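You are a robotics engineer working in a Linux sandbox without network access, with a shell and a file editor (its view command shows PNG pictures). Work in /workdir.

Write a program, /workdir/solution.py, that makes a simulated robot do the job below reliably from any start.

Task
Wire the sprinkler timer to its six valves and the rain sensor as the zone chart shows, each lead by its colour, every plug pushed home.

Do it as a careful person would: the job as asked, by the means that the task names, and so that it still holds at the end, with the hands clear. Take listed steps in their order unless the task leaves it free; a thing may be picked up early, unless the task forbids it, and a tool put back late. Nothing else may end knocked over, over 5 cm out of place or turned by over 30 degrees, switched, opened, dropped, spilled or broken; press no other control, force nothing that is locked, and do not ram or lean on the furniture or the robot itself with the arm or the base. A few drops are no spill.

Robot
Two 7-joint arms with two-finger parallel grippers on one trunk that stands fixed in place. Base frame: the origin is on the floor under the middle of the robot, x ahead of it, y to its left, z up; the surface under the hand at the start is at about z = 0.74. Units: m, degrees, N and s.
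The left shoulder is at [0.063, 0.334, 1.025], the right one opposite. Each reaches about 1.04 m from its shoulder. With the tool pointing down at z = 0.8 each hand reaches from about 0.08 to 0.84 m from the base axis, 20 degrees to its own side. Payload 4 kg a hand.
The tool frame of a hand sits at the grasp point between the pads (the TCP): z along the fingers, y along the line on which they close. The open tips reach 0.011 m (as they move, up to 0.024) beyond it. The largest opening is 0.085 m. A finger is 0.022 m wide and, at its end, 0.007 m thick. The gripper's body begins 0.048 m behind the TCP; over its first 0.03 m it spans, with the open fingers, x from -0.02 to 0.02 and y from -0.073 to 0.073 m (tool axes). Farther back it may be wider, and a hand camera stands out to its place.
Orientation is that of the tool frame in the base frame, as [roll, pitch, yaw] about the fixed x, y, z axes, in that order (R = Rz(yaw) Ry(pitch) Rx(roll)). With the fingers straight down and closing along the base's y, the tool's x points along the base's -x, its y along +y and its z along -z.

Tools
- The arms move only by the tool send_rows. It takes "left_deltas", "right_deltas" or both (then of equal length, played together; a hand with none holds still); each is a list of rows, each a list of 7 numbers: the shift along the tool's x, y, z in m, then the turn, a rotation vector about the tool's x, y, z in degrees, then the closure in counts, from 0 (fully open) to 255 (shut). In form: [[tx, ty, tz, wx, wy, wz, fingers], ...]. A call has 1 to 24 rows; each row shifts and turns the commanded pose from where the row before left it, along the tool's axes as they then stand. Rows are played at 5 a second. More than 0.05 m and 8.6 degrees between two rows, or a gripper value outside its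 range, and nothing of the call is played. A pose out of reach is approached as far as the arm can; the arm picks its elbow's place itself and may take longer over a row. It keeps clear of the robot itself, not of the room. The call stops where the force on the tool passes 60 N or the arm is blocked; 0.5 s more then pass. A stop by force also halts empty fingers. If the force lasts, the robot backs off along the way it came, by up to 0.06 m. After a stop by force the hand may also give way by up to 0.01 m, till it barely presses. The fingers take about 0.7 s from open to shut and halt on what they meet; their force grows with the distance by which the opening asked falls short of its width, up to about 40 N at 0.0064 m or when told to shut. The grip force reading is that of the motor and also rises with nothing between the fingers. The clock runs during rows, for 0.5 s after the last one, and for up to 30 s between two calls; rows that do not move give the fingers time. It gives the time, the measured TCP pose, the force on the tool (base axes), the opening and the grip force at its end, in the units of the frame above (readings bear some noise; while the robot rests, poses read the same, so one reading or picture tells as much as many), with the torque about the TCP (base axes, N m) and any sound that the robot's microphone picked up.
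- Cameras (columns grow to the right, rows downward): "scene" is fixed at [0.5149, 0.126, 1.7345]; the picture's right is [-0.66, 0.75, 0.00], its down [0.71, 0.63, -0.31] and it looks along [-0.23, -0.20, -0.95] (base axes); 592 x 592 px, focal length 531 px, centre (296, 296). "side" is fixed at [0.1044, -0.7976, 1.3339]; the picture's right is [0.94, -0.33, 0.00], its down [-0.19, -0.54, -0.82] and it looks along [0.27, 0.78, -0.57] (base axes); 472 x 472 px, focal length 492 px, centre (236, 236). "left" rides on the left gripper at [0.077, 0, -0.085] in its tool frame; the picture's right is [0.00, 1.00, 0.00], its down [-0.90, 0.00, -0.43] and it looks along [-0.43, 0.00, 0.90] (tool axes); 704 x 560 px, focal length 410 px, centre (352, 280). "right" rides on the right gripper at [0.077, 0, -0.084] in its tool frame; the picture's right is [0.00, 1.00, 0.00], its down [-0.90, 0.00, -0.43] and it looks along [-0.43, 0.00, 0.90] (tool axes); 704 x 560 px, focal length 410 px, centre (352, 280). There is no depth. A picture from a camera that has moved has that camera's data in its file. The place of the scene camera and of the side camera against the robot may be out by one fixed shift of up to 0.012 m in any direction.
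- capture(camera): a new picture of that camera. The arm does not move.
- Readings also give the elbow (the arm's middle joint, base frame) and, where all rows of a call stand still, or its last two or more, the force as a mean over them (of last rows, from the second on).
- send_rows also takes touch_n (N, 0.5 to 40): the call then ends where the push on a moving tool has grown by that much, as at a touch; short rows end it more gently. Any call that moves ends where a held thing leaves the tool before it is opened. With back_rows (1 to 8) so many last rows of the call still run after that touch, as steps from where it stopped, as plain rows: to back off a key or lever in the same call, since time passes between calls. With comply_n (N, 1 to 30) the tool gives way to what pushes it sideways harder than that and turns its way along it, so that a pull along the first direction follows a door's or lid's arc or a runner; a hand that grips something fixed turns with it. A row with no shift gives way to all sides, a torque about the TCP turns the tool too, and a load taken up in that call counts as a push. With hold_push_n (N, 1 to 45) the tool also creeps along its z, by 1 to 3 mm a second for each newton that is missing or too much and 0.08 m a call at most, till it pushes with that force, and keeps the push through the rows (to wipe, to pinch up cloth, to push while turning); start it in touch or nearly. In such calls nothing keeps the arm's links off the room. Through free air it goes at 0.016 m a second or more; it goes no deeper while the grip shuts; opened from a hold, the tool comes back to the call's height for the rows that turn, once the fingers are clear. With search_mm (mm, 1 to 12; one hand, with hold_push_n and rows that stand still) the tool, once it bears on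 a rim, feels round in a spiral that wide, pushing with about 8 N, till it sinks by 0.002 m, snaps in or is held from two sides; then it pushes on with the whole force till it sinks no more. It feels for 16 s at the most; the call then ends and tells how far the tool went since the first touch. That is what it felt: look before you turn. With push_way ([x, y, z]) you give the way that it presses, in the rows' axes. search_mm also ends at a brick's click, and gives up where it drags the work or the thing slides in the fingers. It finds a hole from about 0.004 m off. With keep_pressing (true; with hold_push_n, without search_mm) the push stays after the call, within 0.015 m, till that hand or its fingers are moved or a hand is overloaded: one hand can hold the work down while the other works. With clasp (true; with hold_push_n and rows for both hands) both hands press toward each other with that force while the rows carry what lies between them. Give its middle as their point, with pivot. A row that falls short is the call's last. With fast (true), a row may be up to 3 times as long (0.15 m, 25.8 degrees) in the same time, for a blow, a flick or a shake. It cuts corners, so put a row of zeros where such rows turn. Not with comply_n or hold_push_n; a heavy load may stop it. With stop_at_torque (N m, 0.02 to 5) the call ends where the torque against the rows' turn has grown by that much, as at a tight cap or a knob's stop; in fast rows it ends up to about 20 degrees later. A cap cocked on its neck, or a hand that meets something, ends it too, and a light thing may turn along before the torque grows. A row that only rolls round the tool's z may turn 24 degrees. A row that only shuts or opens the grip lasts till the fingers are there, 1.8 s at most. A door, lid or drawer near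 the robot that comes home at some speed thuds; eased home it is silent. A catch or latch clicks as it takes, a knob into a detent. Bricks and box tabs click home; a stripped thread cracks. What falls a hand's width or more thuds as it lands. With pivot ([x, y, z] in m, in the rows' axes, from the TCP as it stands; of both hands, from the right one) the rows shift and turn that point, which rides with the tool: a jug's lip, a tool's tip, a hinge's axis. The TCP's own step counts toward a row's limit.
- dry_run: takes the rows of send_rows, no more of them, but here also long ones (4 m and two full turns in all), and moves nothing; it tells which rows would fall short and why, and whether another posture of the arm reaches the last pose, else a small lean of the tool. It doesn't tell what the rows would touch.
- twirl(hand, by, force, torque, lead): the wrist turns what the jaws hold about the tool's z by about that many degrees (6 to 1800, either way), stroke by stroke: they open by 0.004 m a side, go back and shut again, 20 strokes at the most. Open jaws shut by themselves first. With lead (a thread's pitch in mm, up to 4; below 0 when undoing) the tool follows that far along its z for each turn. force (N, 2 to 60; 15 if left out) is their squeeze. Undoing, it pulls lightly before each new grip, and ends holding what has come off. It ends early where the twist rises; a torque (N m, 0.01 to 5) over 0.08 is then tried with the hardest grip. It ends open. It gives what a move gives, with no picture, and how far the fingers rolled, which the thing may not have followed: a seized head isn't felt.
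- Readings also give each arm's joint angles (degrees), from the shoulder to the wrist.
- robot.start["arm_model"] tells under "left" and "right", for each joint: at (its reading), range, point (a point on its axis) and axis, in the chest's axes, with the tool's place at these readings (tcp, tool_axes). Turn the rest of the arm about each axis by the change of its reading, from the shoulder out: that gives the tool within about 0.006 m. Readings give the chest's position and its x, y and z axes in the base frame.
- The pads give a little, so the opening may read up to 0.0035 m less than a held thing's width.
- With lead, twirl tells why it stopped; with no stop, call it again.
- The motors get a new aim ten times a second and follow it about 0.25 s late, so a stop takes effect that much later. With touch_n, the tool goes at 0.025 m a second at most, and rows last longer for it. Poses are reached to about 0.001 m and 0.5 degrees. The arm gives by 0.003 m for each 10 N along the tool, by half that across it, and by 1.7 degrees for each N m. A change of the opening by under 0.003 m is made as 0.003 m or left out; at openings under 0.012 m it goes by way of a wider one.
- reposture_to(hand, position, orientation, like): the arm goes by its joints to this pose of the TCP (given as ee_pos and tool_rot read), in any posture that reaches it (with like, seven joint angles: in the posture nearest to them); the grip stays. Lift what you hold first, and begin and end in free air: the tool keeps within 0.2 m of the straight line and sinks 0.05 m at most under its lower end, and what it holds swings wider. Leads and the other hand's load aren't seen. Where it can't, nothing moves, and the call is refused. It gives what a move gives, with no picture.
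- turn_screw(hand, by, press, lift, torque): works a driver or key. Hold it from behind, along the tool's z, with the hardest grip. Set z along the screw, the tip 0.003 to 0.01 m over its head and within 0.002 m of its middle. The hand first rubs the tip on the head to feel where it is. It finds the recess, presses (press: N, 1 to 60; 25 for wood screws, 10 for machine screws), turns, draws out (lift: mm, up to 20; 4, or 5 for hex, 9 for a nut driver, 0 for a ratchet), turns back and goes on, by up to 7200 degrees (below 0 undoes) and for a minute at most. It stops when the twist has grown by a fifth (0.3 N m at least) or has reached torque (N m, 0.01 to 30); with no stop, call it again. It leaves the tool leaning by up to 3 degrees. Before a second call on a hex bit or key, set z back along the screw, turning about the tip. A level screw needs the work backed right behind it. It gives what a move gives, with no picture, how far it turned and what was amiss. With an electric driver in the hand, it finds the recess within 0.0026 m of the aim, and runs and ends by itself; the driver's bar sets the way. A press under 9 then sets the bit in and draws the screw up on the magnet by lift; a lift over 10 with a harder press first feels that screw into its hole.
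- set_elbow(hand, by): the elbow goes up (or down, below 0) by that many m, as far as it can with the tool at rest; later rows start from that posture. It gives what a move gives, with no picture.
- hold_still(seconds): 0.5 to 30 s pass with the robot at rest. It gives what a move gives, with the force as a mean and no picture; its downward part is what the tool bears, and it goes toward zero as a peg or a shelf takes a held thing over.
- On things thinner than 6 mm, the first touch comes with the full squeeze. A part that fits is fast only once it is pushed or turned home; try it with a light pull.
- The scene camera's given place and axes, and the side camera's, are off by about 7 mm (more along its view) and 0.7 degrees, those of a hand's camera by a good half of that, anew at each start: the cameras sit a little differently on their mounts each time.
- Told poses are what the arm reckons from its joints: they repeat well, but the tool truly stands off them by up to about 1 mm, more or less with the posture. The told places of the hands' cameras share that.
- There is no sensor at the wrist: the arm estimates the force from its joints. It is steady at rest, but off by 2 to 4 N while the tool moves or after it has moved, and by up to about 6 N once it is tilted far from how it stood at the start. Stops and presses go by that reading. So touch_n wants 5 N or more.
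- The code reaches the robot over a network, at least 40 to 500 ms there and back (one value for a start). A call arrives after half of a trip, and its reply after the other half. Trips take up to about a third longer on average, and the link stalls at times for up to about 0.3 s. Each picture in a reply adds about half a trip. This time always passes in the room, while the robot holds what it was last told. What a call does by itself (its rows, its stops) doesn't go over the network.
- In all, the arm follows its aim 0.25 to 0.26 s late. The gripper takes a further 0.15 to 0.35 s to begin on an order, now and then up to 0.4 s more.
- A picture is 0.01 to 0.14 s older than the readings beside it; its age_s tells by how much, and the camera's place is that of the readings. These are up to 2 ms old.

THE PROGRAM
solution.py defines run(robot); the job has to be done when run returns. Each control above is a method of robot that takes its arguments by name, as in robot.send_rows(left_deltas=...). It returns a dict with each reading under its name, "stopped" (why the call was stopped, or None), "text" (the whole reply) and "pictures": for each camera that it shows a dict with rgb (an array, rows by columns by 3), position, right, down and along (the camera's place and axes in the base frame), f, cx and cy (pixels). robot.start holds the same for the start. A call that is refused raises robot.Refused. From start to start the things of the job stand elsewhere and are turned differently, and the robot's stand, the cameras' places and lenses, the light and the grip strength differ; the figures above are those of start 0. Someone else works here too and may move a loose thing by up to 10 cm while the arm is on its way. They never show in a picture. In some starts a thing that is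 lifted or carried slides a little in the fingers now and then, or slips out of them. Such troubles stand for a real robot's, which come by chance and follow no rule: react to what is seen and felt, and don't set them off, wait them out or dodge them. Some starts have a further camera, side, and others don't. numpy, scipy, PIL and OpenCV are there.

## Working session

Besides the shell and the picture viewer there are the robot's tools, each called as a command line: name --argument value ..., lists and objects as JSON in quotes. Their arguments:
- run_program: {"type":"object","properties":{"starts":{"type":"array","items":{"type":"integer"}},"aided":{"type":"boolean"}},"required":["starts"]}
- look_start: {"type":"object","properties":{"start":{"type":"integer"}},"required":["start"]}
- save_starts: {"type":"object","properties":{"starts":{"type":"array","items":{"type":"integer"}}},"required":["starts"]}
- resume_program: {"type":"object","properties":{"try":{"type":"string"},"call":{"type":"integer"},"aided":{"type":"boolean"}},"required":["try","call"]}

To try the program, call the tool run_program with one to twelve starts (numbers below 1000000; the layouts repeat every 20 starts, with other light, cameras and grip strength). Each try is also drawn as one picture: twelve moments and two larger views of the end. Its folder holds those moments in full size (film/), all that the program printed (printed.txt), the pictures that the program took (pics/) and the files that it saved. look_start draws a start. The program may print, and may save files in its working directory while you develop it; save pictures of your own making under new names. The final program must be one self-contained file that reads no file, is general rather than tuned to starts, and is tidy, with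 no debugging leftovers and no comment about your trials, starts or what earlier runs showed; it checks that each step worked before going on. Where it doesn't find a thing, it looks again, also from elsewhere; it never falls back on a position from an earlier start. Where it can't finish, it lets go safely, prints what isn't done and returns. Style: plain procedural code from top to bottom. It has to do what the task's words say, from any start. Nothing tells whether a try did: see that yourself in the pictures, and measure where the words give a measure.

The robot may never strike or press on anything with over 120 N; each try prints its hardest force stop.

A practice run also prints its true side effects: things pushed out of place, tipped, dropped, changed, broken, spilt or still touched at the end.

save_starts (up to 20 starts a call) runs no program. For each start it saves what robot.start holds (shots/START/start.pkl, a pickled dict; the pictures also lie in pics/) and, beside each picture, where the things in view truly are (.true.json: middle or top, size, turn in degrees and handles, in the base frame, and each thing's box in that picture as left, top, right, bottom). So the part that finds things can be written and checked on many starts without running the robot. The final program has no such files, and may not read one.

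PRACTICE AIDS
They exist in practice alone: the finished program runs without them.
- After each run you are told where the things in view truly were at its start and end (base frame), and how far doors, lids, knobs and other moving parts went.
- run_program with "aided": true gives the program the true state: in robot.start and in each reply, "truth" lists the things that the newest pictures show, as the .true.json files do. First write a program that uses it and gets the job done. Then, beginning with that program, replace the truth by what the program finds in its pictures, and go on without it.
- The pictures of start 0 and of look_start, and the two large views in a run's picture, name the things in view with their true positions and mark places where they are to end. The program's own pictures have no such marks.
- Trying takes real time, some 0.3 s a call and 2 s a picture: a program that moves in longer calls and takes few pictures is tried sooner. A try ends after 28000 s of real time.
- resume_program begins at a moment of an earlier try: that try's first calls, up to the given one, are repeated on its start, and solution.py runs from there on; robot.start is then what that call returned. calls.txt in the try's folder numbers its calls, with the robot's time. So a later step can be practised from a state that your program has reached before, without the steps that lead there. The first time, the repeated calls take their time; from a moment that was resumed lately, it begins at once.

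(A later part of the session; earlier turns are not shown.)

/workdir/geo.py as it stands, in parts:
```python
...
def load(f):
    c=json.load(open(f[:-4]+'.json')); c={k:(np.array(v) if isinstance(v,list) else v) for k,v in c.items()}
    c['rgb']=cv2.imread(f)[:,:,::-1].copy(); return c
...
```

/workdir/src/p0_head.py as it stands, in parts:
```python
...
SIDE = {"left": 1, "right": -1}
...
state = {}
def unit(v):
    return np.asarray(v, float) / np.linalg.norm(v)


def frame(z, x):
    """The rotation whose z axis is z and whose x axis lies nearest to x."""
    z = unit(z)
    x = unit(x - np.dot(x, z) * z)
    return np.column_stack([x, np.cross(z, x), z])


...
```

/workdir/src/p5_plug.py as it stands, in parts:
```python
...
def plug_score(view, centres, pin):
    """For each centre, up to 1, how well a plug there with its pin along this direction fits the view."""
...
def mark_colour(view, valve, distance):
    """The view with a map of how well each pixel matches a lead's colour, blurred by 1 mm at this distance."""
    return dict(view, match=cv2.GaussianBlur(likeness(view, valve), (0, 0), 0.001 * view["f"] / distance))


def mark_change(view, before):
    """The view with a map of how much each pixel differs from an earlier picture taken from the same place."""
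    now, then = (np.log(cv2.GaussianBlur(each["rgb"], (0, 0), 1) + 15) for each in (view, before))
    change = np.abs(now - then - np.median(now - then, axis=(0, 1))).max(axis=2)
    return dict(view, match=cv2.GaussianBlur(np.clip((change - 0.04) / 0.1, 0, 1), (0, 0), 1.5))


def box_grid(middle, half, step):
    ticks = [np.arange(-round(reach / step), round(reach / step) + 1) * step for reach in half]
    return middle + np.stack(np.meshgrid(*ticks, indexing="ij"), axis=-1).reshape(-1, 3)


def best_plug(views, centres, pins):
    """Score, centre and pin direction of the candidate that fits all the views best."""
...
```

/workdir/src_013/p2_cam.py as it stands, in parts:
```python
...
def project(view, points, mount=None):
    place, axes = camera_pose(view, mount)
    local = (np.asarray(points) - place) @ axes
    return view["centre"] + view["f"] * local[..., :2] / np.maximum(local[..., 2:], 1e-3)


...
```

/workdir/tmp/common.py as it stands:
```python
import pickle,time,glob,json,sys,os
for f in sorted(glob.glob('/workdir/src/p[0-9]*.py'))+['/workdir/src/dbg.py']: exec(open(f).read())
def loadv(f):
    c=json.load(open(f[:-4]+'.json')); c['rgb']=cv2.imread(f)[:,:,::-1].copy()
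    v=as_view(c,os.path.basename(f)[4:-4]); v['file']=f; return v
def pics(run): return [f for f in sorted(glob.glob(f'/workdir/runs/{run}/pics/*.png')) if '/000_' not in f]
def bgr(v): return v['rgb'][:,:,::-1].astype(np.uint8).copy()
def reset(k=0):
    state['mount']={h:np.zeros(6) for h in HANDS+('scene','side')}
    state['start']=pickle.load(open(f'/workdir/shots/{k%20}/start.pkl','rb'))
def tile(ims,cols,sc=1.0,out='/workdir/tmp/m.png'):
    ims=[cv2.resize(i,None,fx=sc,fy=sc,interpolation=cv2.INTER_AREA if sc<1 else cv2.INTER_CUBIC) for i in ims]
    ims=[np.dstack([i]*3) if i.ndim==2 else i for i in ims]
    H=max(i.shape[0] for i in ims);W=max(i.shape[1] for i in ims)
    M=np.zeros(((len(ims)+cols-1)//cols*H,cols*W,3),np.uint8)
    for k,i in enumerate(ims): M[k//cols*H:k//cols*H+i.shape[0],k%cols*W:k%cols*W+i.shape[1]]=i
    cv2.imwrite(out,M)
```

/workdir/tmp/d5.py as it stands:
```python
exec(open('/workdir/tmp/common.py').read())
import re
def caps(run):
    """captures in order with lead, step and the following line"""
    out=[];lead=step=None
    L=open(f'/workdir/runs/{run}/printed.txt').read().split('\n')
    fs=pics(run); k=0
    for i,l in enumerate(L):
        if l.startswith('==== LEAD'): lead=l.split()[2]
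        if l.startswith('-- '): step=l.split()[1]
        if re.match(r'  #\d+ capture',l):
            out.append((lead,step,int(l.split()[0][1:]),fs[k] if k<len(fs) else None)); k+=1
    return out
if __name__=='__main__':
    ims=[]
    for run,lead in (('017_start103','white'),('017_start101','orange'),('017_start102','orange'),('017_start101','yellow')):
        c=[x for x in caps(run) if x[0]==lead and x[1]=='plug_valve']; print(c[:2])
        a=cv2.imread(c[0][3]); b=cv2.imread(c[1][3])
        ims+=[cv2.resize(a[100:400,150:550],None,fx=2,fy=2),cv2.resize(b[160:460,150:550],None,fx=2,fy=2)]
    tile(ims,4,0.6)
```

resume_program --try "runs/017_start101" --call 280 --aided true

```text
start 101: the program ran to its end; ended at 538 s after 36 calls; force stops 0; side effects: none; picture: runs/019_start101/film.png
truly, at the start (base frame, m): orange lead middle [0.292, -0.44, 0.752]; orange plug middle [0.271, -0.339, 0.755], turned -160.0 degrees; orange plug middle [0.307, -0.338, 0.755], turned -53.0 degrees; yellow lead middle [0.285, 0.253, 0.752]; yellow plug middle [0.259, 0.154, 0.755], turned -111.0 degrees; yellow plug middle [0.295, 0.151, 0.755], turned -71.0 degrees; red lead middle [0.353, 0.247, 0.752]; red plug middle [0.327, 0.149, 0.755], turned -54.0 degrees; red plug middle [0.363, 0.146, 0.755], turned -87.0 degrees; white lead middle [0.421, 0.242, 0.752]; white plug middle [0.395, 0.143, 0.755], turned -77.0 degrees; white plug middle [0.43, 0.14, 0.755], turned -35.0 degrees; green lead middle [0.36, -0.437, 0.752]; green plug middle [0.339, -0.338, 0.755], turned -75.0 degrees; green plug middle [0.375, -0.337, 0.755], turned 4.0 degrees; blue lead middle [0.489, 0.236, 0.752]
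truly, at the end (base frame, m): orange lead middle [0.352, -0.093, 0.843]; orange plug middle [0.324, -0.153, 0.83], turned 91.0 degrees; orange plug middle [0.427, -0.032, 0.802], turned 105.0 degrees; yellow lead middle [0.285, 0.253, 0.752]; yellow plug middle [0.259, 0.154, 0.755], turned -111.0 degrees; yellow plug middle [0.295, 0.151, 0.755], turned -71.0 degrees; red lead middle [0.353, 0.247, 0.752]; red plug middle [0.327, 0.149, 0.755], turned -54.0 degrees; red plug middle [0.363, 0.146, 0.755], turned -87.0 degrees; white lead middle [0.421, 0.242, 0.752]; white plug middle [0.395, 0.143, 0.755], turned -77.0 degrees; white plug middle [0.43, 0.14, 0.755], turned -35.0 degrees; green lead middle [0.371, 0.035, 0.895]; green plug middle [0.426, 0.004, 0.802], turned 104.0 degrees; green plug middle [0.319, -0.018, 0.83], turned 92.0 degrees; blue lead middle [0.489, 0.236, 0.752]
```

```bash
cd /workdir && cat > tmp/v.py <<'EOF'
exec(open('/workdir/tmp/common.py').read())
run,hand=sys.argv[1:3]; y0,y1,x0,x1,cols=map(int,sys.argv[3:8]); sc=float(sys.argv[8])
fs=[f for f in pics(run) if hand in f]
if len(sys.argv)>9: fs=eval('fs['+sys.argv[9]+']')
print([os.path.basename(f) for f in fs])
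tile([cv2.imread(f)[y0:y1,x0:x1] for f in fs],cols,sc)
EOF
python tmp/v.py 019_start101 right 130 400 170 530 4 1.35; sed -E 's/ q \[[^]]*\]//' runs/019_start101/printed.txt | grep -v capture | grep -v '^ *$' | cut -c1-150 | tail -32
```

```text
['324_right.png', '327_right.png', '329_right.png', '332_right.png', '335_right.png', '338_right.png', '341_right.png', '354_right.png', '357_right.png']
  #4 513.3 send l [0.324, -0.1516, 0.9017] [-180, 0, 2] F [-0.7, -1.2, 1.4] w 0.0128 
        T [([0.323, -0.151, 0.876], 4), ([0.427, -0.032, 0.802], 0)] INHAND [('l', [-1.0, -0.0, 26.0])]
  #6 515.4 send l [0.3237, -0.1515, 0.8683] [180, 0, 2] F [-1.2, 0.4, 2.1] w 0.0128 
        T [([0.322, -0.152, 0.843], 4), ([0.427, -0.032, 0.802], 0)] INHAND [('l', [-2.0, 0.0, 25.0])]
        T [([0.322, -0.152, 0.843], 4), ([0.427, -0.032, 0.802], 0)] INHAND [('l', [-2.0, 0.0, 25.0])]
  #9 517.2 send l [0.3383, -0.152, 0.8677] [180, 0, 2] F [-3.0, -1.1, 0.9] w 0.0128 
        T [([0.337, -0.152, 0.843], 4), ([0.427, -0.032, 0.802], 0)] INHAND [('l', [-1.0, -0.0, 25.0])]
        T [([0.337, -0.152, 0.843], 4), ([0.427, -0.032, 0.802], 0)] INHAND [('l', [-1.0, -0.0, 25.0])]
  #12 519.7 send l [0.3088, -0.1528, 0.8688] [-180, 0, 2] F [0.2, -0.3, 0.8] w 0.0128 
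        T [([0.308, -0.153, 0.843], 4), ([0.427, -0.032, 0.802], 0)] INHAND [('l', [-1.0, 0.0, 26.0])]
        T [([0.308, -0.153, 0.844], 4), ([0.427, -0.032, 0.802], 0)] INHAND [('l', [-1.0, 0.0, 25.0])]
  #15 521.5 send l [0.3244, -0.1522, 0.8682] [180, 0, 1] F [-2.5, -1.0, 0.5] w 0.0128 
        T [([0.323, -0.152, 0.843], 4), ([0.427, -0.032, 0.802], 0)] INHAND [('l', [-1.0, -0.0, 25.0])]
        T [([0.323, -0.152, 0.843], 4), ([0.427, -0.032, 0.802], 0)] INHAND [('l', [-1.0, -0.0, 25.0])]
        T [([0.323, -0.152, 0.843], 4), ([0.427, -0.032, 0.802], 0)] INHAND [('l', [-1.0, -0.0, 25.0])]
        T [([0.323, -0.152, 0.843], 4), ([0.427, -0.032, 0.802], 0)] INHAND [('l', [-1.0, -0.0, 25.0])]
  #21 526.4 send l [0.3241, -0.152, 0.8656] [180, 0, 1] F [-2.0, -1.2, 0.4] w 0.0128 
  #22 527.1 send l [0.324, -0.1521, 0.8645] [180, 0, 1] F [-1.8, -1.2, 0.7] w 0.0128 
  #23 527.9 send l [0.3246, -0.1523, 0.8635] [180, 0, 1] F [-0.5, -1.6, 2.7] w 0.0128 
  #24 528.7 send l [0.3246, -0.1525, 0.863] [180, 0, 1] F [-0.6, -1.0, 4.4] w 0.0128 
  #25 529.4 send l [0.3246, -0.1525, 0.8619] [180, 0, 1] F [-1.1, -0.2, 6.5] w 0.0128 
  #26 530.2 send l [0.3245, -0.1524, 0.8613] [180, 0, 1] F [-1.5, 0.2, 9.0] w 0.0128 
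  #27 531.0 send l [0.3246, -0.1524, 0.8608] [180, 0, 1] F [-2.2, 0.5, 11.1] w 0.0128 
  #28 531.8 send l [0.3246, -0.1524, 0.8603] [180, 0, 1] F [-2.4, 1.5, 13.3] w 0.0128 
  #29 532.5 send l [0.3245, -0.1524, 0.8582] [180, 0, 1] F [-2.9, 2.2, 13.9] w 0.0128 
  #30 533.3 send l [0.3246, -0.1526, 0.8559] [180, 0, 1] F [-2.3, 1.3, 13.9] w 0.0128 ['heard: snap']
  #31 534.1 send l [0.3246, -0.1527, 0.8555] [180, 0, 1] F [-2.7, 2.3, 16.5] w 0.0128 
home
        T [([0.324, -0.153, 0.83], 1), ([0.427, -0.032, 0.802], 0)] INHAND [('l', [-1.0, 0.0, 25.0])]
  #33 536.0 send l [0.3245, -0.1526, 0.8554] [180, 0, 1] F [-1.0, -0.9, 0.6] w 0.0268 
  #34 538.2 send l [0.3236, -0.1511, 0.8926] [-180, 0, 2] F [-1.4, -0.5, -1.0] w 0.0268 
        T [([0.324, -0.153, 0.83], 1), ([0.427, -0.032, 0.802], 0)] INHAND []
```

View /workdir/tmp/m.png

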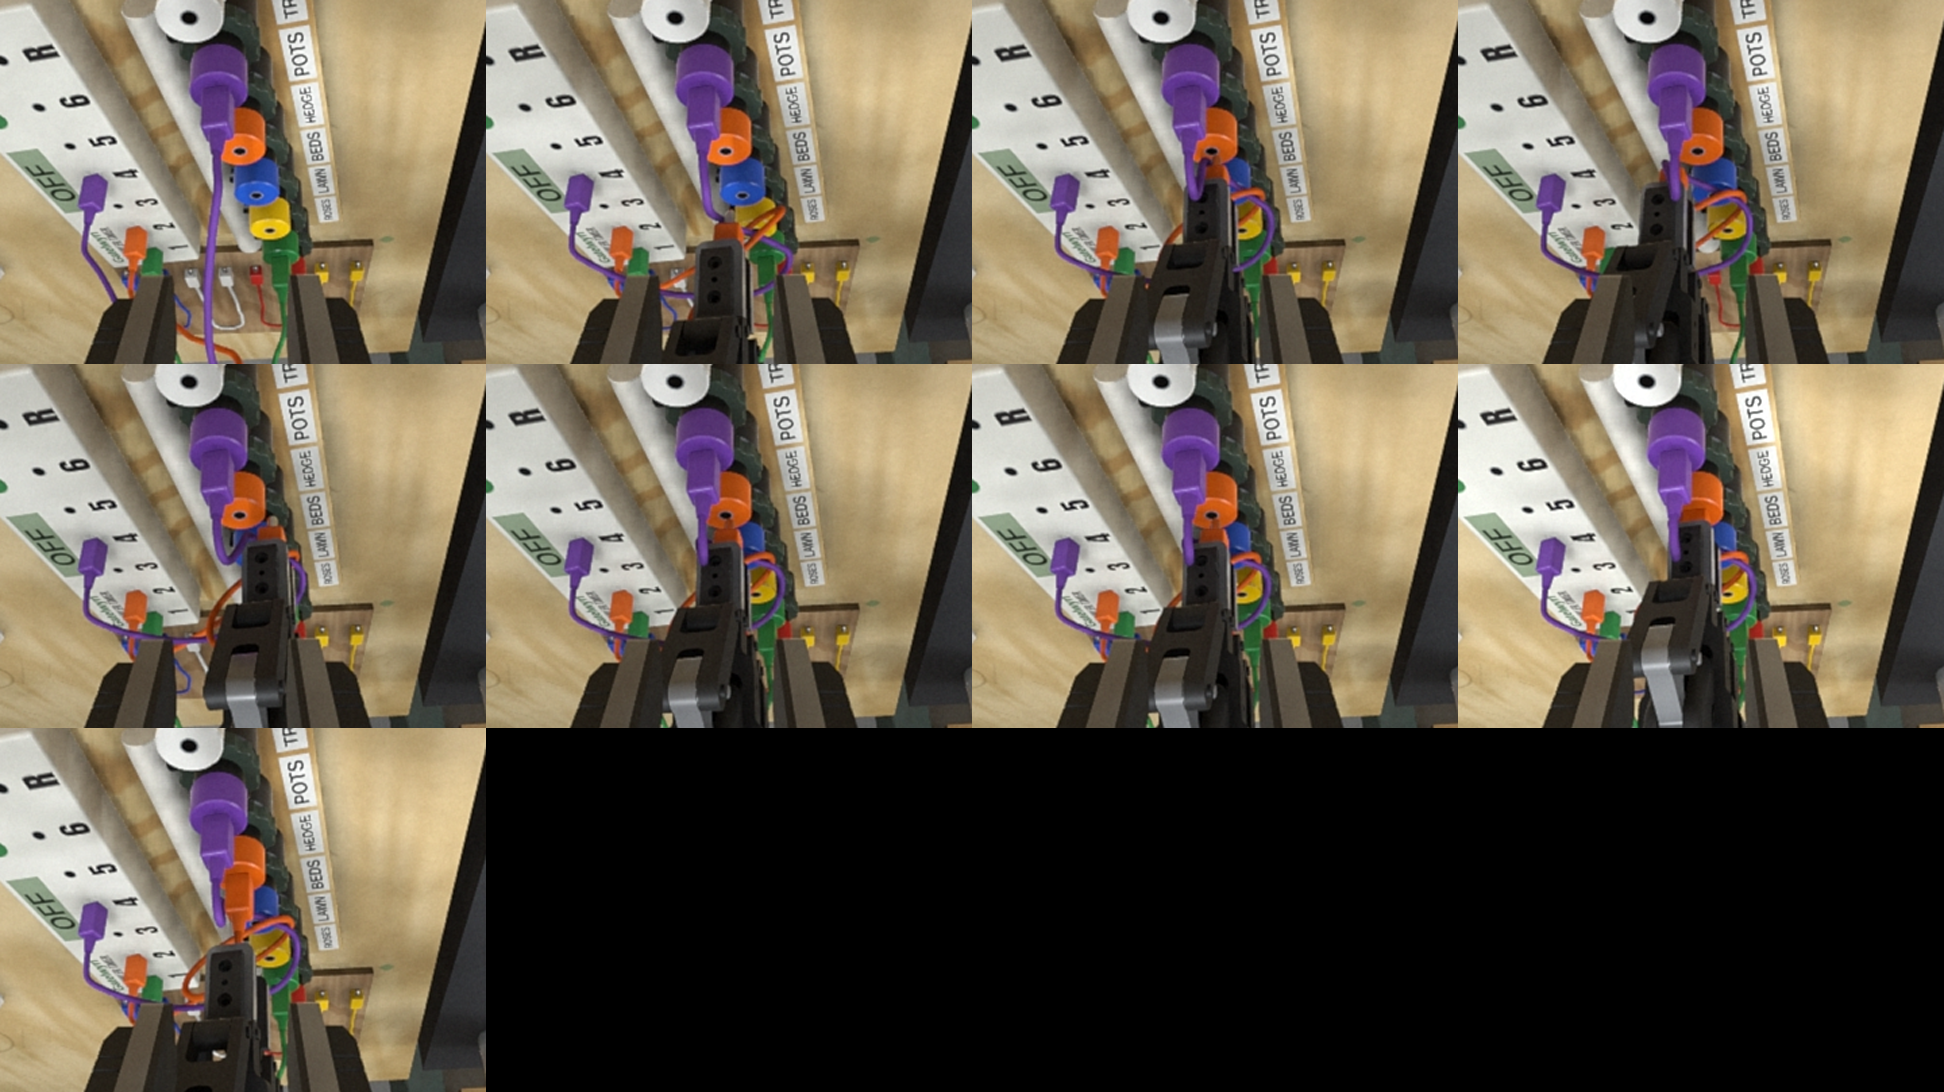

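```bash
cd /workdir && cat > tmp/f1.py <<'EOF'
import re,sys
for run in sys.argv[1:]:
    print('==',run); tr=[]; lead=None
    for l in open(f'/workdir/runs/{run}/printed.txt'):
        if l.startswith('==== LEAD'): lead=l.split()[2]
        if l.startswith('AIM'): tr=[]
        m=re.match(r'  #\d+ \S+ send \w \[(.*?)\].*? F \[(.*?)\]',l)
        if m: tr.append((float(m[1].split(',')[2]),float(m[2].split(',')[2]),'snap' in l))
        if l.startswith('SEAT'):
            z0=tr[-1][0]; f0=tr[0][1]
            print(f'{lead:7}',l.split()[1][:4],' '.join(f'{(z-z0)*1000:.1f}:{f-f0:.0f}'+('*' if s else '') for z,f,s in tr if f-f0>1.5)[-190:])
EOF
python tmp/f1.py 017_start101 017_start102 017_start103 017_start104
```

```text
== 017_start101
purple  port 8.1:3 7.4:5 7.0:7 5.7:10 5.2:12 5.0:15 4.4:17 3.9:20 0.0:16* 0.0:19
purple  valv 12.5:2 7.5:2 6.7:4 6.2:5 5.6:8 4.8:10 4.3:12 2.4:12 0.0:13* 0.0:15
green   port 7.4:3 6.3:4 5.2:6 4.2:9 2.9:9 0.7:9* 0.0:12
green   valv 9.0:2 7.8:4 6.7:7 6.0:9 5.5:12 4.9:15 4.0:18 1.0:16* 0.0:18
orange  port 7.3:3 6.6:5 5.5:7 4.7:10 3.9:12 0.8:11* 0.0:12
orange  valv 18.4:4 16.1:4 15.5:7 15.0:10 14.4:12 13.4:16 13.1:18 12.1:20 11.8:21 11.8:25 11.7:26 11.6:29 10.9:30 10.0:33 9.4:36 8.7:37 7.7:36 6.1:37 3.6:36* 0.0:34
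blue    port 9.5:3 8.1:3 7.0:5 5.8:8 5.0:12 4.6:13 4.1:16 0.0:13* 0.0:17
blue    valv 14.2:2 13.8:4 12.4:6 11.4:8 10.5:12 9.8:15 9.3:17 8.4:22 8.0:25 7.5:29 7.4:32 7.1:36 5.3:38 3.6:37 2.4:38 0.8:39 0.0:43* 0.0:47
white   port 8.0:4 7.0:5 6.0:8 5.5:12 4.6:14 4.0:17 1.7:18 0.0:18* 0.0:22
white   valv 1.9:2 0.0:2 0.1:7 0.1:12 0.0:18
white   valv 0.0:7 0.0:12 0.0:18
white   valv 8.6:3 7.7:5 6.5:6 5.5:10 4.7:13 3.2:13 1.5:12 0.0:14* 0.0:19
red     port 14.5:2 10.1:2 9.6:2 7.6:3 6.8:5 5.3:7 4.6:10 3.4:11 2.2:12 0.6:13* 0.0:16
red     valv 9.7:2 8.7:2 7.5:4 6.5:6 5.5:10 5.1:12 4.3:16 2.7:15 0.2:14* 0.0:17
yellow  port 12.5:3 11.2:2 9.2:2 7.7:4 6.4:5 6.0:7 4.7:10 3.6:13 1.4:12* 0.0:15
yellow  valv 11.1:4 10.3:4 7.1:5 6.3:9 5.3:10 4.7:12 3.9:15 3.2:19 2.8:22 1.4:23 0.4:26 0.1:29* 0.0:34
== 017_start102
purple  port 9.8:2 8.4:5 7.9:6 7.2:9 6.8:11 5.8:13 5.4:15 5.1:17 4.6:19 4.3:21 0.0:18* 0.0:21
purple  valv 8.6:3 7.9:5 7.5:7 7.2:10 6.2:11 6.0:13 5.4:15 4.9:18 4.6:20 0.0:18* 0.0:22
green   port 8.6:2 7.8:5 7.0:7 6.5:9 5.6:11 5.1:14 4.8:16 4.2:20 3.8:21 0.0:17* 0.0:21
green   valv 8.4:4 6.7:7 6.2:9 5.7:12 5.2:13 4.2:18 3.9:20 0.0:17* 0.0:20
orange  port 9.9:2 9.2:2 8.0:3 6.8:5 5.7:7 4.9:10 4.4:12 1.2:11* 0.0:11
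orange  valv 6.2:2 5.2:4 4.4:6 3.9:8 3.2:10 1.9:12 0.8:13 0.3:15 0.3:17 0.3:21 0.3:23 0.2:26 0.0:28* 0.0:32
blue    port 7.4:3 6.9:5 5.5:9 5.2:11 4.5:15 3.9:17 1.5:17 0.0:18* 0.0:23
blue    valv 7.2:4 6.1:7 5.4:10 4.8:13 4.1:16 2.9:18 1.8:21* 0.0:22
white   port 14.5:2 8.1:3 7.0:5 6.0:7 5.0:10 4.1:12 2.5:13 0.9:13* 0.0:16
white   valv 8.1:2 7.0:6 6.1:8 5.4:12 4.9:15 4.6:18 1.4:17* 0.0:21
red     port 12.5:2 9.1:4 7.4:6 6.6:7 5.6:9 4.7:12 4.1:15 2.5:14 1.0:16* 0.0:16
red     valv 8.2:2 7.2:5 6.6:6 5.7:10 4.7:13 4.2:15 3.9:18 0.0:16* 0.0:19
yellow  port 7.4:3 6.7:6 5.8:8 5.5:12 4.7:16 4.4:18 0.0:15* 0.0:17
yellow  valv 7.9:2 6.8:5 6.2:9 5.1:14 4.6:16 4.1:19 1.2:17* 0.0:19
== 017_start103
purple  port 8.6:2 7.6:4 7.0:6 6.3:8 5.4:10 4.8:12 4.3:14 1.7:15 0.3:15* 0.0:18
purple  valv 7.6:2 6.9:3 6.1:4 5.6:7 5.2:9 4.6:11 4.3:13 3.7:16 1.8:15 0.3:16* 0.0:19
green   port 7.6:3 6.7:5 6.2:7 5.3:9 4.6:12 4.1:15 1.5:13 0.1:13* 0.0:18
green   valv 8.3:2 7.4:4 6.6:7 5.6:9 5.1:12 4.5:14 4.1:18 0.1:15* 0.0:18
orange  port 9.2:2 8.3:2 7.5:5 6.6:7 5.4:8 5.0:11 4.9:13 4.2:16 3.8:18 0.0:15* 0.0:19
orange  valv 6.6:4 5.5:5 4.9:7 4.0:9 3.3:11 2.7:13 2.1:15 0.1:16* 0.0:18
blue    port 8.0:2 6.7:4 6.1:5 5.2:9 4.4:12 2.4:13 0.5:11* 0.0:14
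blue    valv 7.9:4 7.0:5 6.0:7 5.2:10 4.2:12 2.9:14 1.9:16 0.0:17* 0.0:22
white   port 7.7:2 6.9:4 5.9:8 5.3:11 4.8:14 4.0:17 0.2:14* 0.0:18
white   valv 6.0:2 4.9:3 3.5:8 2.5:11 1.9:13 1.5:18 0.9:24 0.1:25* 0.0:29
red     port 7.7:3 7.1:6 6.0:9 5.3:12 5.0:15 4.5:18 4.0:21 1.6:20 0.5:21* 0.0:24
red     valv 8.6:2 7.7:4 6.5:5 5.9:8 4.8:12 4.5:16 3.6:19 1.6:15 0.1:16* 0.0:19
yellow  port 7.0:4 6.6:6 5.5:8 5.0:12 4.4:15 4.0:17 0.6:14* 0.0:19
yellow  valv 6.4:3 5.3:9 4.4:12 3.7:14 2.6:17 2.2:22 0.0:21* 0.0:26
== 017_start104
purple  port 8.0:3 7.2:6 6.0:8 5.5:10 4.8:13 4.1:16 0.3:12* 0.0:15
purple  valv 8.5:2 8.5:6 6.3:5 6.0:7 5.2:10 4.8:12 4.0:15 0.6:12* 0.0:14
green   port 7.9:2 7.0:4 5.9:6 5.3:10 4.5:12 3.8:15 1.1:14* 0.0:15
green   valv 0.0:3 0.0:8 0.0:13 0.0:18
green   valv 0.1:3 0.1:7 0.0:12 0.0:17
green   valv 8.1:2 7.6:4 6.5:7 5.6:10 5.0:13 4.5:16 3.8:20 0.8:16* 0.0:16
orange  port 9.5:2 7.5:3 6.6:4 5.3:6 4.9:9 4.1:11 0.1:9* 0.0:12
orange  valv 7.8:2 6.8:4 5.6:7 4.7:9 4.2:11 1.4:10 0.0:12* 0.0:15
blue    port 9.3:2 7.7:4 6.7:6 5.9:9 5.1:12 4.6:14 4.0:17 0.1:14* 0.0:17
blue    valv 8.7:2 7.8:4 6.8:7 6.2:8 5.7:11 4.8:14 4.4:17 4.1:20 0.0:18* 0.0:21
white   port 7.3:4 6.6:6 5.6:8 5.0:11 4.3:14 3.6:17 0.1:13* 0.0:16
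white   valv 8.0:3 7.0:4 6.0:7 5.0:9 4.1:12 2.6:12 0.0:10* 0.0:14
red     port 7.7:3 7.4:5 6.8:8 6.4:11 5.1:14 4.7:16 4.3:18 3.8:22 3.5:24 0.0:21* 0.0:25
red     valv 8.3:2 7.8:4 7.0:6 5.5:9 5.4:10 4.9:14 4.4:16 3.9:18 0.0:17* 0.0:20
yellow  port 6.1:3 4.7:4 3.9:6 2.0:8 0.0:9* 0.0:13
yellow  valv 6.8:2 5.6:6 4.8:9 4.4:11 4.2:13 2.9:16 2.5:19 2.0:20 1.4:24 0.5:23* 0.0:28
```

```bash
cd /workdir && cat > tmp/f2.py <<'EOF'
import re,sys,numpy as np
for run in sys.argv[1:]:
    print('==',run); L=open(f'/workdir/runs/{run}/printed.txt').read().split('\n')
    for i,l in enumerate(L):
        if l.startswith('==== LEAD'): lead=l.split()[2]
        if l.startswith('DANGLE') and not L[i+1].startswith('DANGLE'):
            f=np.array(re.findall(r'\[(.*?)\]',l)[0].split(),float)
            tcp=[np.array(re.search(r'\[(.*?)\]',x)[1].split(','),float) for x in L[i+1:i+4] if ' send ' in x]
            Ts=[x for x in L[i-3:i+7] if x.startswith('        T')]
            tr=[]
            for x in Ts:
                c=[np.array(y.split(','),float) for y in re.findall(r'\(\[(.*?)\]',x.split('INHAND')[0])]
                tr+=[((y-f)*1000).round().tolist() for y in c if y[2]<0.95]
            nx=next((x for x in L[i:] if x.startswith('-- plug_valve')),None); j=L.index(nx,i) if nx else i
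            ih=[x.split('INHAND')[1] for x in L[j-4:j] if 'INHAND' in x]
            cl=[re.search(r'F (\[.*?\]) w (\S+)',x).groups() for x in L[j-9:j] if ' send ' in x and float(re.search(r' w (\S+)',x)[1])<0.02]
            print(f'{lead:7}',l.split()[1],'truth-found',tr,'tcp z err',round((tcp[-1][2]-(f[2]-0.015))*1000,1),Ts[-1].split('INHAND')[1].replace('.0',''),'2nd',cl,[x.replace('.0','') for x in ih])
EOF
python tmp/f2.py 017_start101 017_start102 017_start103 017_start104 | sed 's/\.0\b//g'
```

```text
== 017_start101
purple  0.9325 truth-found [] tcp z err 0.3  [] 2nd [('[-2.6, 0.6, -0.3]', '0.0132')] [' []']
green   0.9296 truth-found [[3, 3, -1], [3, 4, -1]] tcp z err 0  [('l', [-1, -0, 21]), ('r', [-14, -0, 9])] 2nd [('[-2.3, 2.5, 0.1]', '0.0132')] [" [('l', [0, 0, 22])]"]
orange  0.886 truth-found [[-7, -5, -2], [-3, -3, -2]] tcp z err -0.1  [('r', [-13, 1, 1]), ('l', [-1, 0, 22])] 2nd [('[-1.9, -3.4, 3.3]', '0.0132')] [" [('l', [-1, 0, 25])]"]
blue    0.9973 truth-found [] tcp z err 0.4  [] 2nd [('[-0.3, -0.7, -0.1]', '0.0132')] [' []']
white   0.9866 truth-found [[-0, -2, 3], [-0, -2, 3]] tcp z err -0.4  [('r', [-2, 0, 18]), ('l', [-18, -0, 7])] 2nd [('[0, -7.1, 0.1]', '0.0132')] [" [('r', [-3, -0, 22])]"]
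red     0.991 truth-found [[-0, -2, 1], [1, -3, 1]] tcp z err 0.1  [('r', [-3, 1, 21]), ('l', [-16, 1, 8])] 2nd [('[0.2, -5.4, 1.7]', '0.0132')] [" [('r', [-2, -0, 23])]"]
yellow  0.9963 truth-found [[-2, -3, 2], [1, -3, 2]] tcp z err 0.4  [('r', [-2, 0, 20]), ('l', [-17, -0, 8])] 2nd [('[0.8, -0.8, 0.5]', '0.0132')] [" [('r', [-1, 0, 20])]"]
== 017_start102
purple  0.8853 truth-found [] tcp z err 0.1  [] 2nd [('[-1.1, 6, 0.3]', '0.0133')] [' []']
green   0.8888 truth-found [[3, 1, -1], [3, 2, 0]] tcp z err -0.4  [('l', [-1, -1, 20]), ('r', [-15, -0, 8])] 2nd [('[-0.5, 6.7, -2.2]', '0.014')] [" [('l', [-1, 1, 24])]"]
orange  0.9241 truth-found [[-5, -7, 0], [-4, -5, 0]] tcp z err 0.3  [('r', [-15, 0, -1]), ('l', [0, -1, 22])] 2nd [('[2.3, -3.3, 2.4]', '0.0133')] [" [('l', [0, 0, 22])]"]
blue    0.9385 truth-found [] tcp z err 0.4  [] 2nd [('[0.5, -2.9, 5.5]', '0.0133')] [' []']
white   0.9894 truth-found [[1, -2, 1], [-0, -1, 1]] tcp z err 0.3  [('r', [-0, 0, 19]), ('l', [-16, 0, 7])] 2nd [('[0.1, -3.5, 4.4]', '0.0133')] [" [('r', [1, -0, 20])]"]
red     0.9935 truth-found [[-0, -2, 1], [-1, -2, 1]] tcp z err 0.4  [('r', [0, -0, 19]), ('l', [-16, -0, 7])] 2nd [('[0.3, -3, 5.3]', '0.0133')] [" [('r', [-0, -1, 20])]"]
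yellow  0.9693 truth-found [[0, -1, 0], [0, -1, 0]] tcp z err 0  [('r', [-0, 0, 20]), ('l', [-15, 1, 6])] 2nd [('[1.6, -0.5, 3.9]', '0.0133')] [" [('r', [-0, -1, 21])]"]
== 017_start103
purple  0.8285 truth-found [] tcp z err -0.2  [] 2nd [('[-2.2, 14.3, 0.5]', '0.0147')] [' []']
green   0.9518 truth-found [[3, 1, 0], [2, 1, 0]] tcp z err -0.2  [('l', [-2, -0, 20]), ('r', [-15, 0, 7])] 2nd [('[-1.4, 3.9, 0]', '0.0131')] [" [('l', [1, -0, 21])]"]
orange  0.9292 truth-found [[5, 1, -1], [-2, -3, -1]] tcp z err 0.3  [('r', [-14, 0, 2]), ('l', [-1, -0, 20])] 2nd [('[1.3, 3.2, 3]', '0.0131')] [" [('l', [-1, -0, 22])]"]
blue    0.998 truth-found [] tcp z err 0  [] 2nd [('[-1.9, -3.8, 2.4]', '0.0131')] [' []']
white   0.9751 truth-found [[-1, -2, 2], [-0, -2, 2]] tcp z err -0.1  [('r', [-0, 1, 20]), ('l', [-17, -0, 7])] 2nd [('[-0.2, -2, 1.8]', '0.0131')] [" [('r', [-0, 0, 19])]"]
red     0.9972 truth-found [[-0, -3, 2], [-0, -4, 2]] tcp z err -0.1  [('r', [0, 1, 20]), ('l', [-17, 0, 8])] 2nd [('[-2.4, -9.6, 4.1]', '0.0131')] [" [('r', [-0, 0, 22])]"]
yellow  0.9989 truth-found [[-1, -5, 3], [-1, -3, 3]] tcp z err 0.1  [('r', [-1, 0, 21]), ('l', [-18, -0, 7])] 2nd [('[0.8, -5.6, 2.4]', '0.0131')] [" [('r', [-0, 0, 18])]"]
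== 017_start104
purple  0.9972 truth-found [] tcp z err 0.1  [] 2nd [('[0.5, 3.7, 0.8]', '0.0133')] [' []']
green   0.9982 truth-found [[2, 1, 0], [2, 1, 0]] tcp z err 0.6  [('l', [-1, -0, 21]), ('r', [-14, -1, 6])] 2nd [('[-1.5, 0.8, -1.4]', '0.0133')] [" [('l', [-2, 1, 22])]"]
orange  0.9352 truth-found [[3, 12, 0], [2, 5, -1]] tcp z err 0.3  [('r', [-14, -1, 10]), ('l', [-1, -0, 20])] 2nd [('[0.8, 3.3, -0.3]', '0.0135')] [" [('l', [-1, 0, 21])]"]
blue    0.9971 truth-found [] tcp z err 0.3  [] 2nd [('[-0.7, -0.7, 0.3]', '0.0133')] [' []']
white   0.9432 truth-found [[1, -2, 3], [1, -2, 3]] tcp z err 0.4  [('r', [-1, -0, 20]), ('l', [-18, 1, 8])] 2nd [('[-2.1, -0.3, 0.5]', '0.0133')] [" [('r', [2, -0, 18])]"]
red     0.9756 truth-found [[1, -2, 1], [2, -2, 1]] tcp z err 0  [('r', [-0, -0, 23]), ('l', [-16, 1, 7])] 2nd [('[-0.9, -2.1, 1.5]', '0.0133')] [" [('r', [1, -0, 21])]"]
yellow  0.8479 truth-found [[1, -1, 3], [2, -1, 3]] tcp z err -0.1  [('l', [-18, 1, 7]), ('r', [1, -0, 21])] 2nd [('[-0.6, 0.5, 1.3]', '0.0133')] [" [('r', [1, -1, 18])]"]
```

```bash
cd /workdir && cat > tmp/d6.py <<'EOF'
exec(open('/workdir/tmp/d5.py').read().split("if __name__")[0])
COL=['red','green','yellow','blue','orange','purple','white']
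data=[]
for run in sys.argv[1:]:
    s=int(run.split('start')[1]); C=caps(run)
    L=open(f'/workdir/runs/{run}/printed.txt').read().split('\n')
    for lead in COL:
        c=[x for x in C if x[0]==lead and x[1]=='catch'][:2]
        i=next(k for k,l in enumerate(L) if l.startswith(f'  #{c[1][2]} capture'))
        tr=[np.array(y.split(','),float) for y in re.findall(r'\(\[(.*?)\]',L[i+1].split('INHAND')[0])]
        tr=[t for t in tr if t[2]<0.95]
        l=next(x for x in L[i:] if x.startswith('DANGLE'))
        f,d=[np.array(y.split(),float) for y in re.findall(r'\[(.*?)\]',l)]
        after=loadv(c[1][3]); across=unit(after['axes'][:,2]*[1,1,0]); ahead=np.cross(Z,across)*SIDE[after['hand']]
        data.append(dict(s=s,lead=lead,valve=COL.index(lead),before=c[0][3],after=c[1][3],truth=tr[0] if tr else None,guess=f-frame(Z,ahead)@d/1000,ahead=ahead,across=across))
pickle.dump(data,open('/workdir/tmp/dangle.pkl','wb'))
EOF
python tmp/d6.py 017_start101 017_start102 017_start103 017_start104 && cat > tmp/d7.py <<'EOF'
exec(open('/workdir/tmp/common.py').read())
data=pickle.load(open('/workdir/tmp/dangle.pkl','rb')); ims=[]
for d in sorted(data,key=lambda d:d['lead']):
    state.update(pickle.load(open(f"/workdir/tmp/st_{d['s']}.pkl",'rb')))
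    b,a=loadv(d['before']),loadv(d['after']); ahead=d['ahead']; guess=d['guess']+0.0025*d['across']
    centres = guess + box_grid(0, (0.05, 0, 0.03), 0.001) @ frame(Z, ahead).T
    pins = [unit(lean * ahead - Z) for lean in (-0.15, -0.07, 0, 0.07, 0.15)]
    out=[]
    ms=(mark_change(a,b),mark_colour(a,d['valve'],0.2))
    for m in ms:
        sc,c,p=best_plug([m],centres,pins)
        if c is None: out.append('none'); continue
        near=centres[np.linalg.norm(centres-c,axis=1)<0.005]; w=np.maximum(plug_score(m,near,p)-sc+0.1,0); cm=w@near/w.sum()
        ref=d['truth'] if d['truth'] is not None else guess
        out.append(f"{sc:.2f} dz {(c-ref)[2]*1000:5.1f} mean {(cm-ref)[2]*1000:5.1f}")
    print(d['lead'],d['s'],d['truth'] is not None,out)
    if d['lead'] in('purple','green','white'):
        u,v=project(a,guess).astype(int); sl=np.s_[max(v-70,0):v+100,u-60:u+60]
        ims.append(np.hstack([bgr(a)[sl]]+[np.dstack([m['match'][sl]*255]*3).astype(np.uint8) for m in ms]))
tile(ims,4,1.3)
EOF
python tmp/d7.py
```

```text
blue 101 False ['1.00 dz   2.0 mean   2.7', '0.97 dz   2.0 mean   2.7']
blue 102 False ['0.94 dz   1.0 mean   1.1', '0.83 dz   1.0 mean   1.6']
blue 103 False ['1.00 dz   3.0 mean   3.4', '0.81 dz   4.0 mean   4.3']
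blue 104 False ['1.00 dz   1.0 mean   1.8', '0.96 dz   1.0 mean   1.8']
green 101 True ['0.93 dz   2.0 mean   1.7', '0.98 dz   1.0 mean   1.6']
green 102 True ['0.89 dz   1.0 mean   1.6', '0.95 dz   1.0 mean   1.4']
green 103 True ['0.76 dz   0.0 mean   0.6', '0.95 dz   0.0 mean   0.2']
green 104 True ['1.00 dz   0.0 mean   1.1', '0.97 dz   1.0 mean   1.6']
orange 101 True ['0.88 dz   2.0 mean   1.7', '0.97 dz   2.0 mean   2.0']
orange 102 True ['0.92 dz   0.0 mean   0.6', '0.99 dz   0.0 mean   0.6']
orange 103 True ['0.80 dz  -2.0 mean  -1.7', '0.93 dz   0.0 mean   1.0']
orange 104 True ['0.93 dz   0.0 mean   0.9', '0.98 dz   1.0 mean   1.5']
purple 101 False ['0.93 dz  -4.0 mean  -5.0', '0.98 dz  -5.0 mean  -4.0']
purple 102 False ['0.88 dz  -5.0 mean  -3.8', '0.90 dz  -4.0 mean  -4.2']
purple 103 False ['0.83 dz   0.0 mean  -1.2', '0.47 dz  18.0 mean  17.6']
purple 104 False ['1.00 dz  -3.0 mean  -2.6', '0.98 dz  -3.0 mean  -2.3']
red 101 True ['0.99 dz  -1.0 mean  -0.7', '0.95 dz  -2.0 mean  -0.8']
red 102 True ['0.99 dz  -1.0 mean  -0.4', '0.94 dz  -1.0 mean  -0.2']
red 103 True ['1.00 dz  -2.0 mean  -2.0', '0.96 dz  -2.0 mean  -1.7']
red 104 True ['0.97 dz   0.0 mean  -1.3', '0.97 dz  -2.0 mean  -1.3']
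white 101 True ['0.99 dz  -3.0 mean  -2.3', '0.63 dz -24.0 mean -24.1']
white 102 True ['0.99 dz  -1.0 mean  -0.7', '0.52 dz -28.0 mean -27.4']
white 103 True ['0.98 dz  -2.0 mean  -2.2', '0.63 dz -23.0 mean -23.3']
white 104 True ['0.94 dz  -2.0 mean  -1.4', '0.63 dz -25.0 mean -25.4']
yellow 101 True ['1.00 dz  -2.0 mean  -1.1', '0.92 dz  -1.0 mean  -0.7']
yellow 102 True ['0.97 dz   0.0 mean   0.6', '0.90 dz   0.0 mean   0.6']
yellow 103 True ['1.00 dz  -3.0 mean  -2.2', '0.18 dz  16.0 mean  16.2']
yellow 104 True ['0.84 dz  -2.0 mean  -1.4', '0.94 dz  -1.0 mean  -1.0']
```

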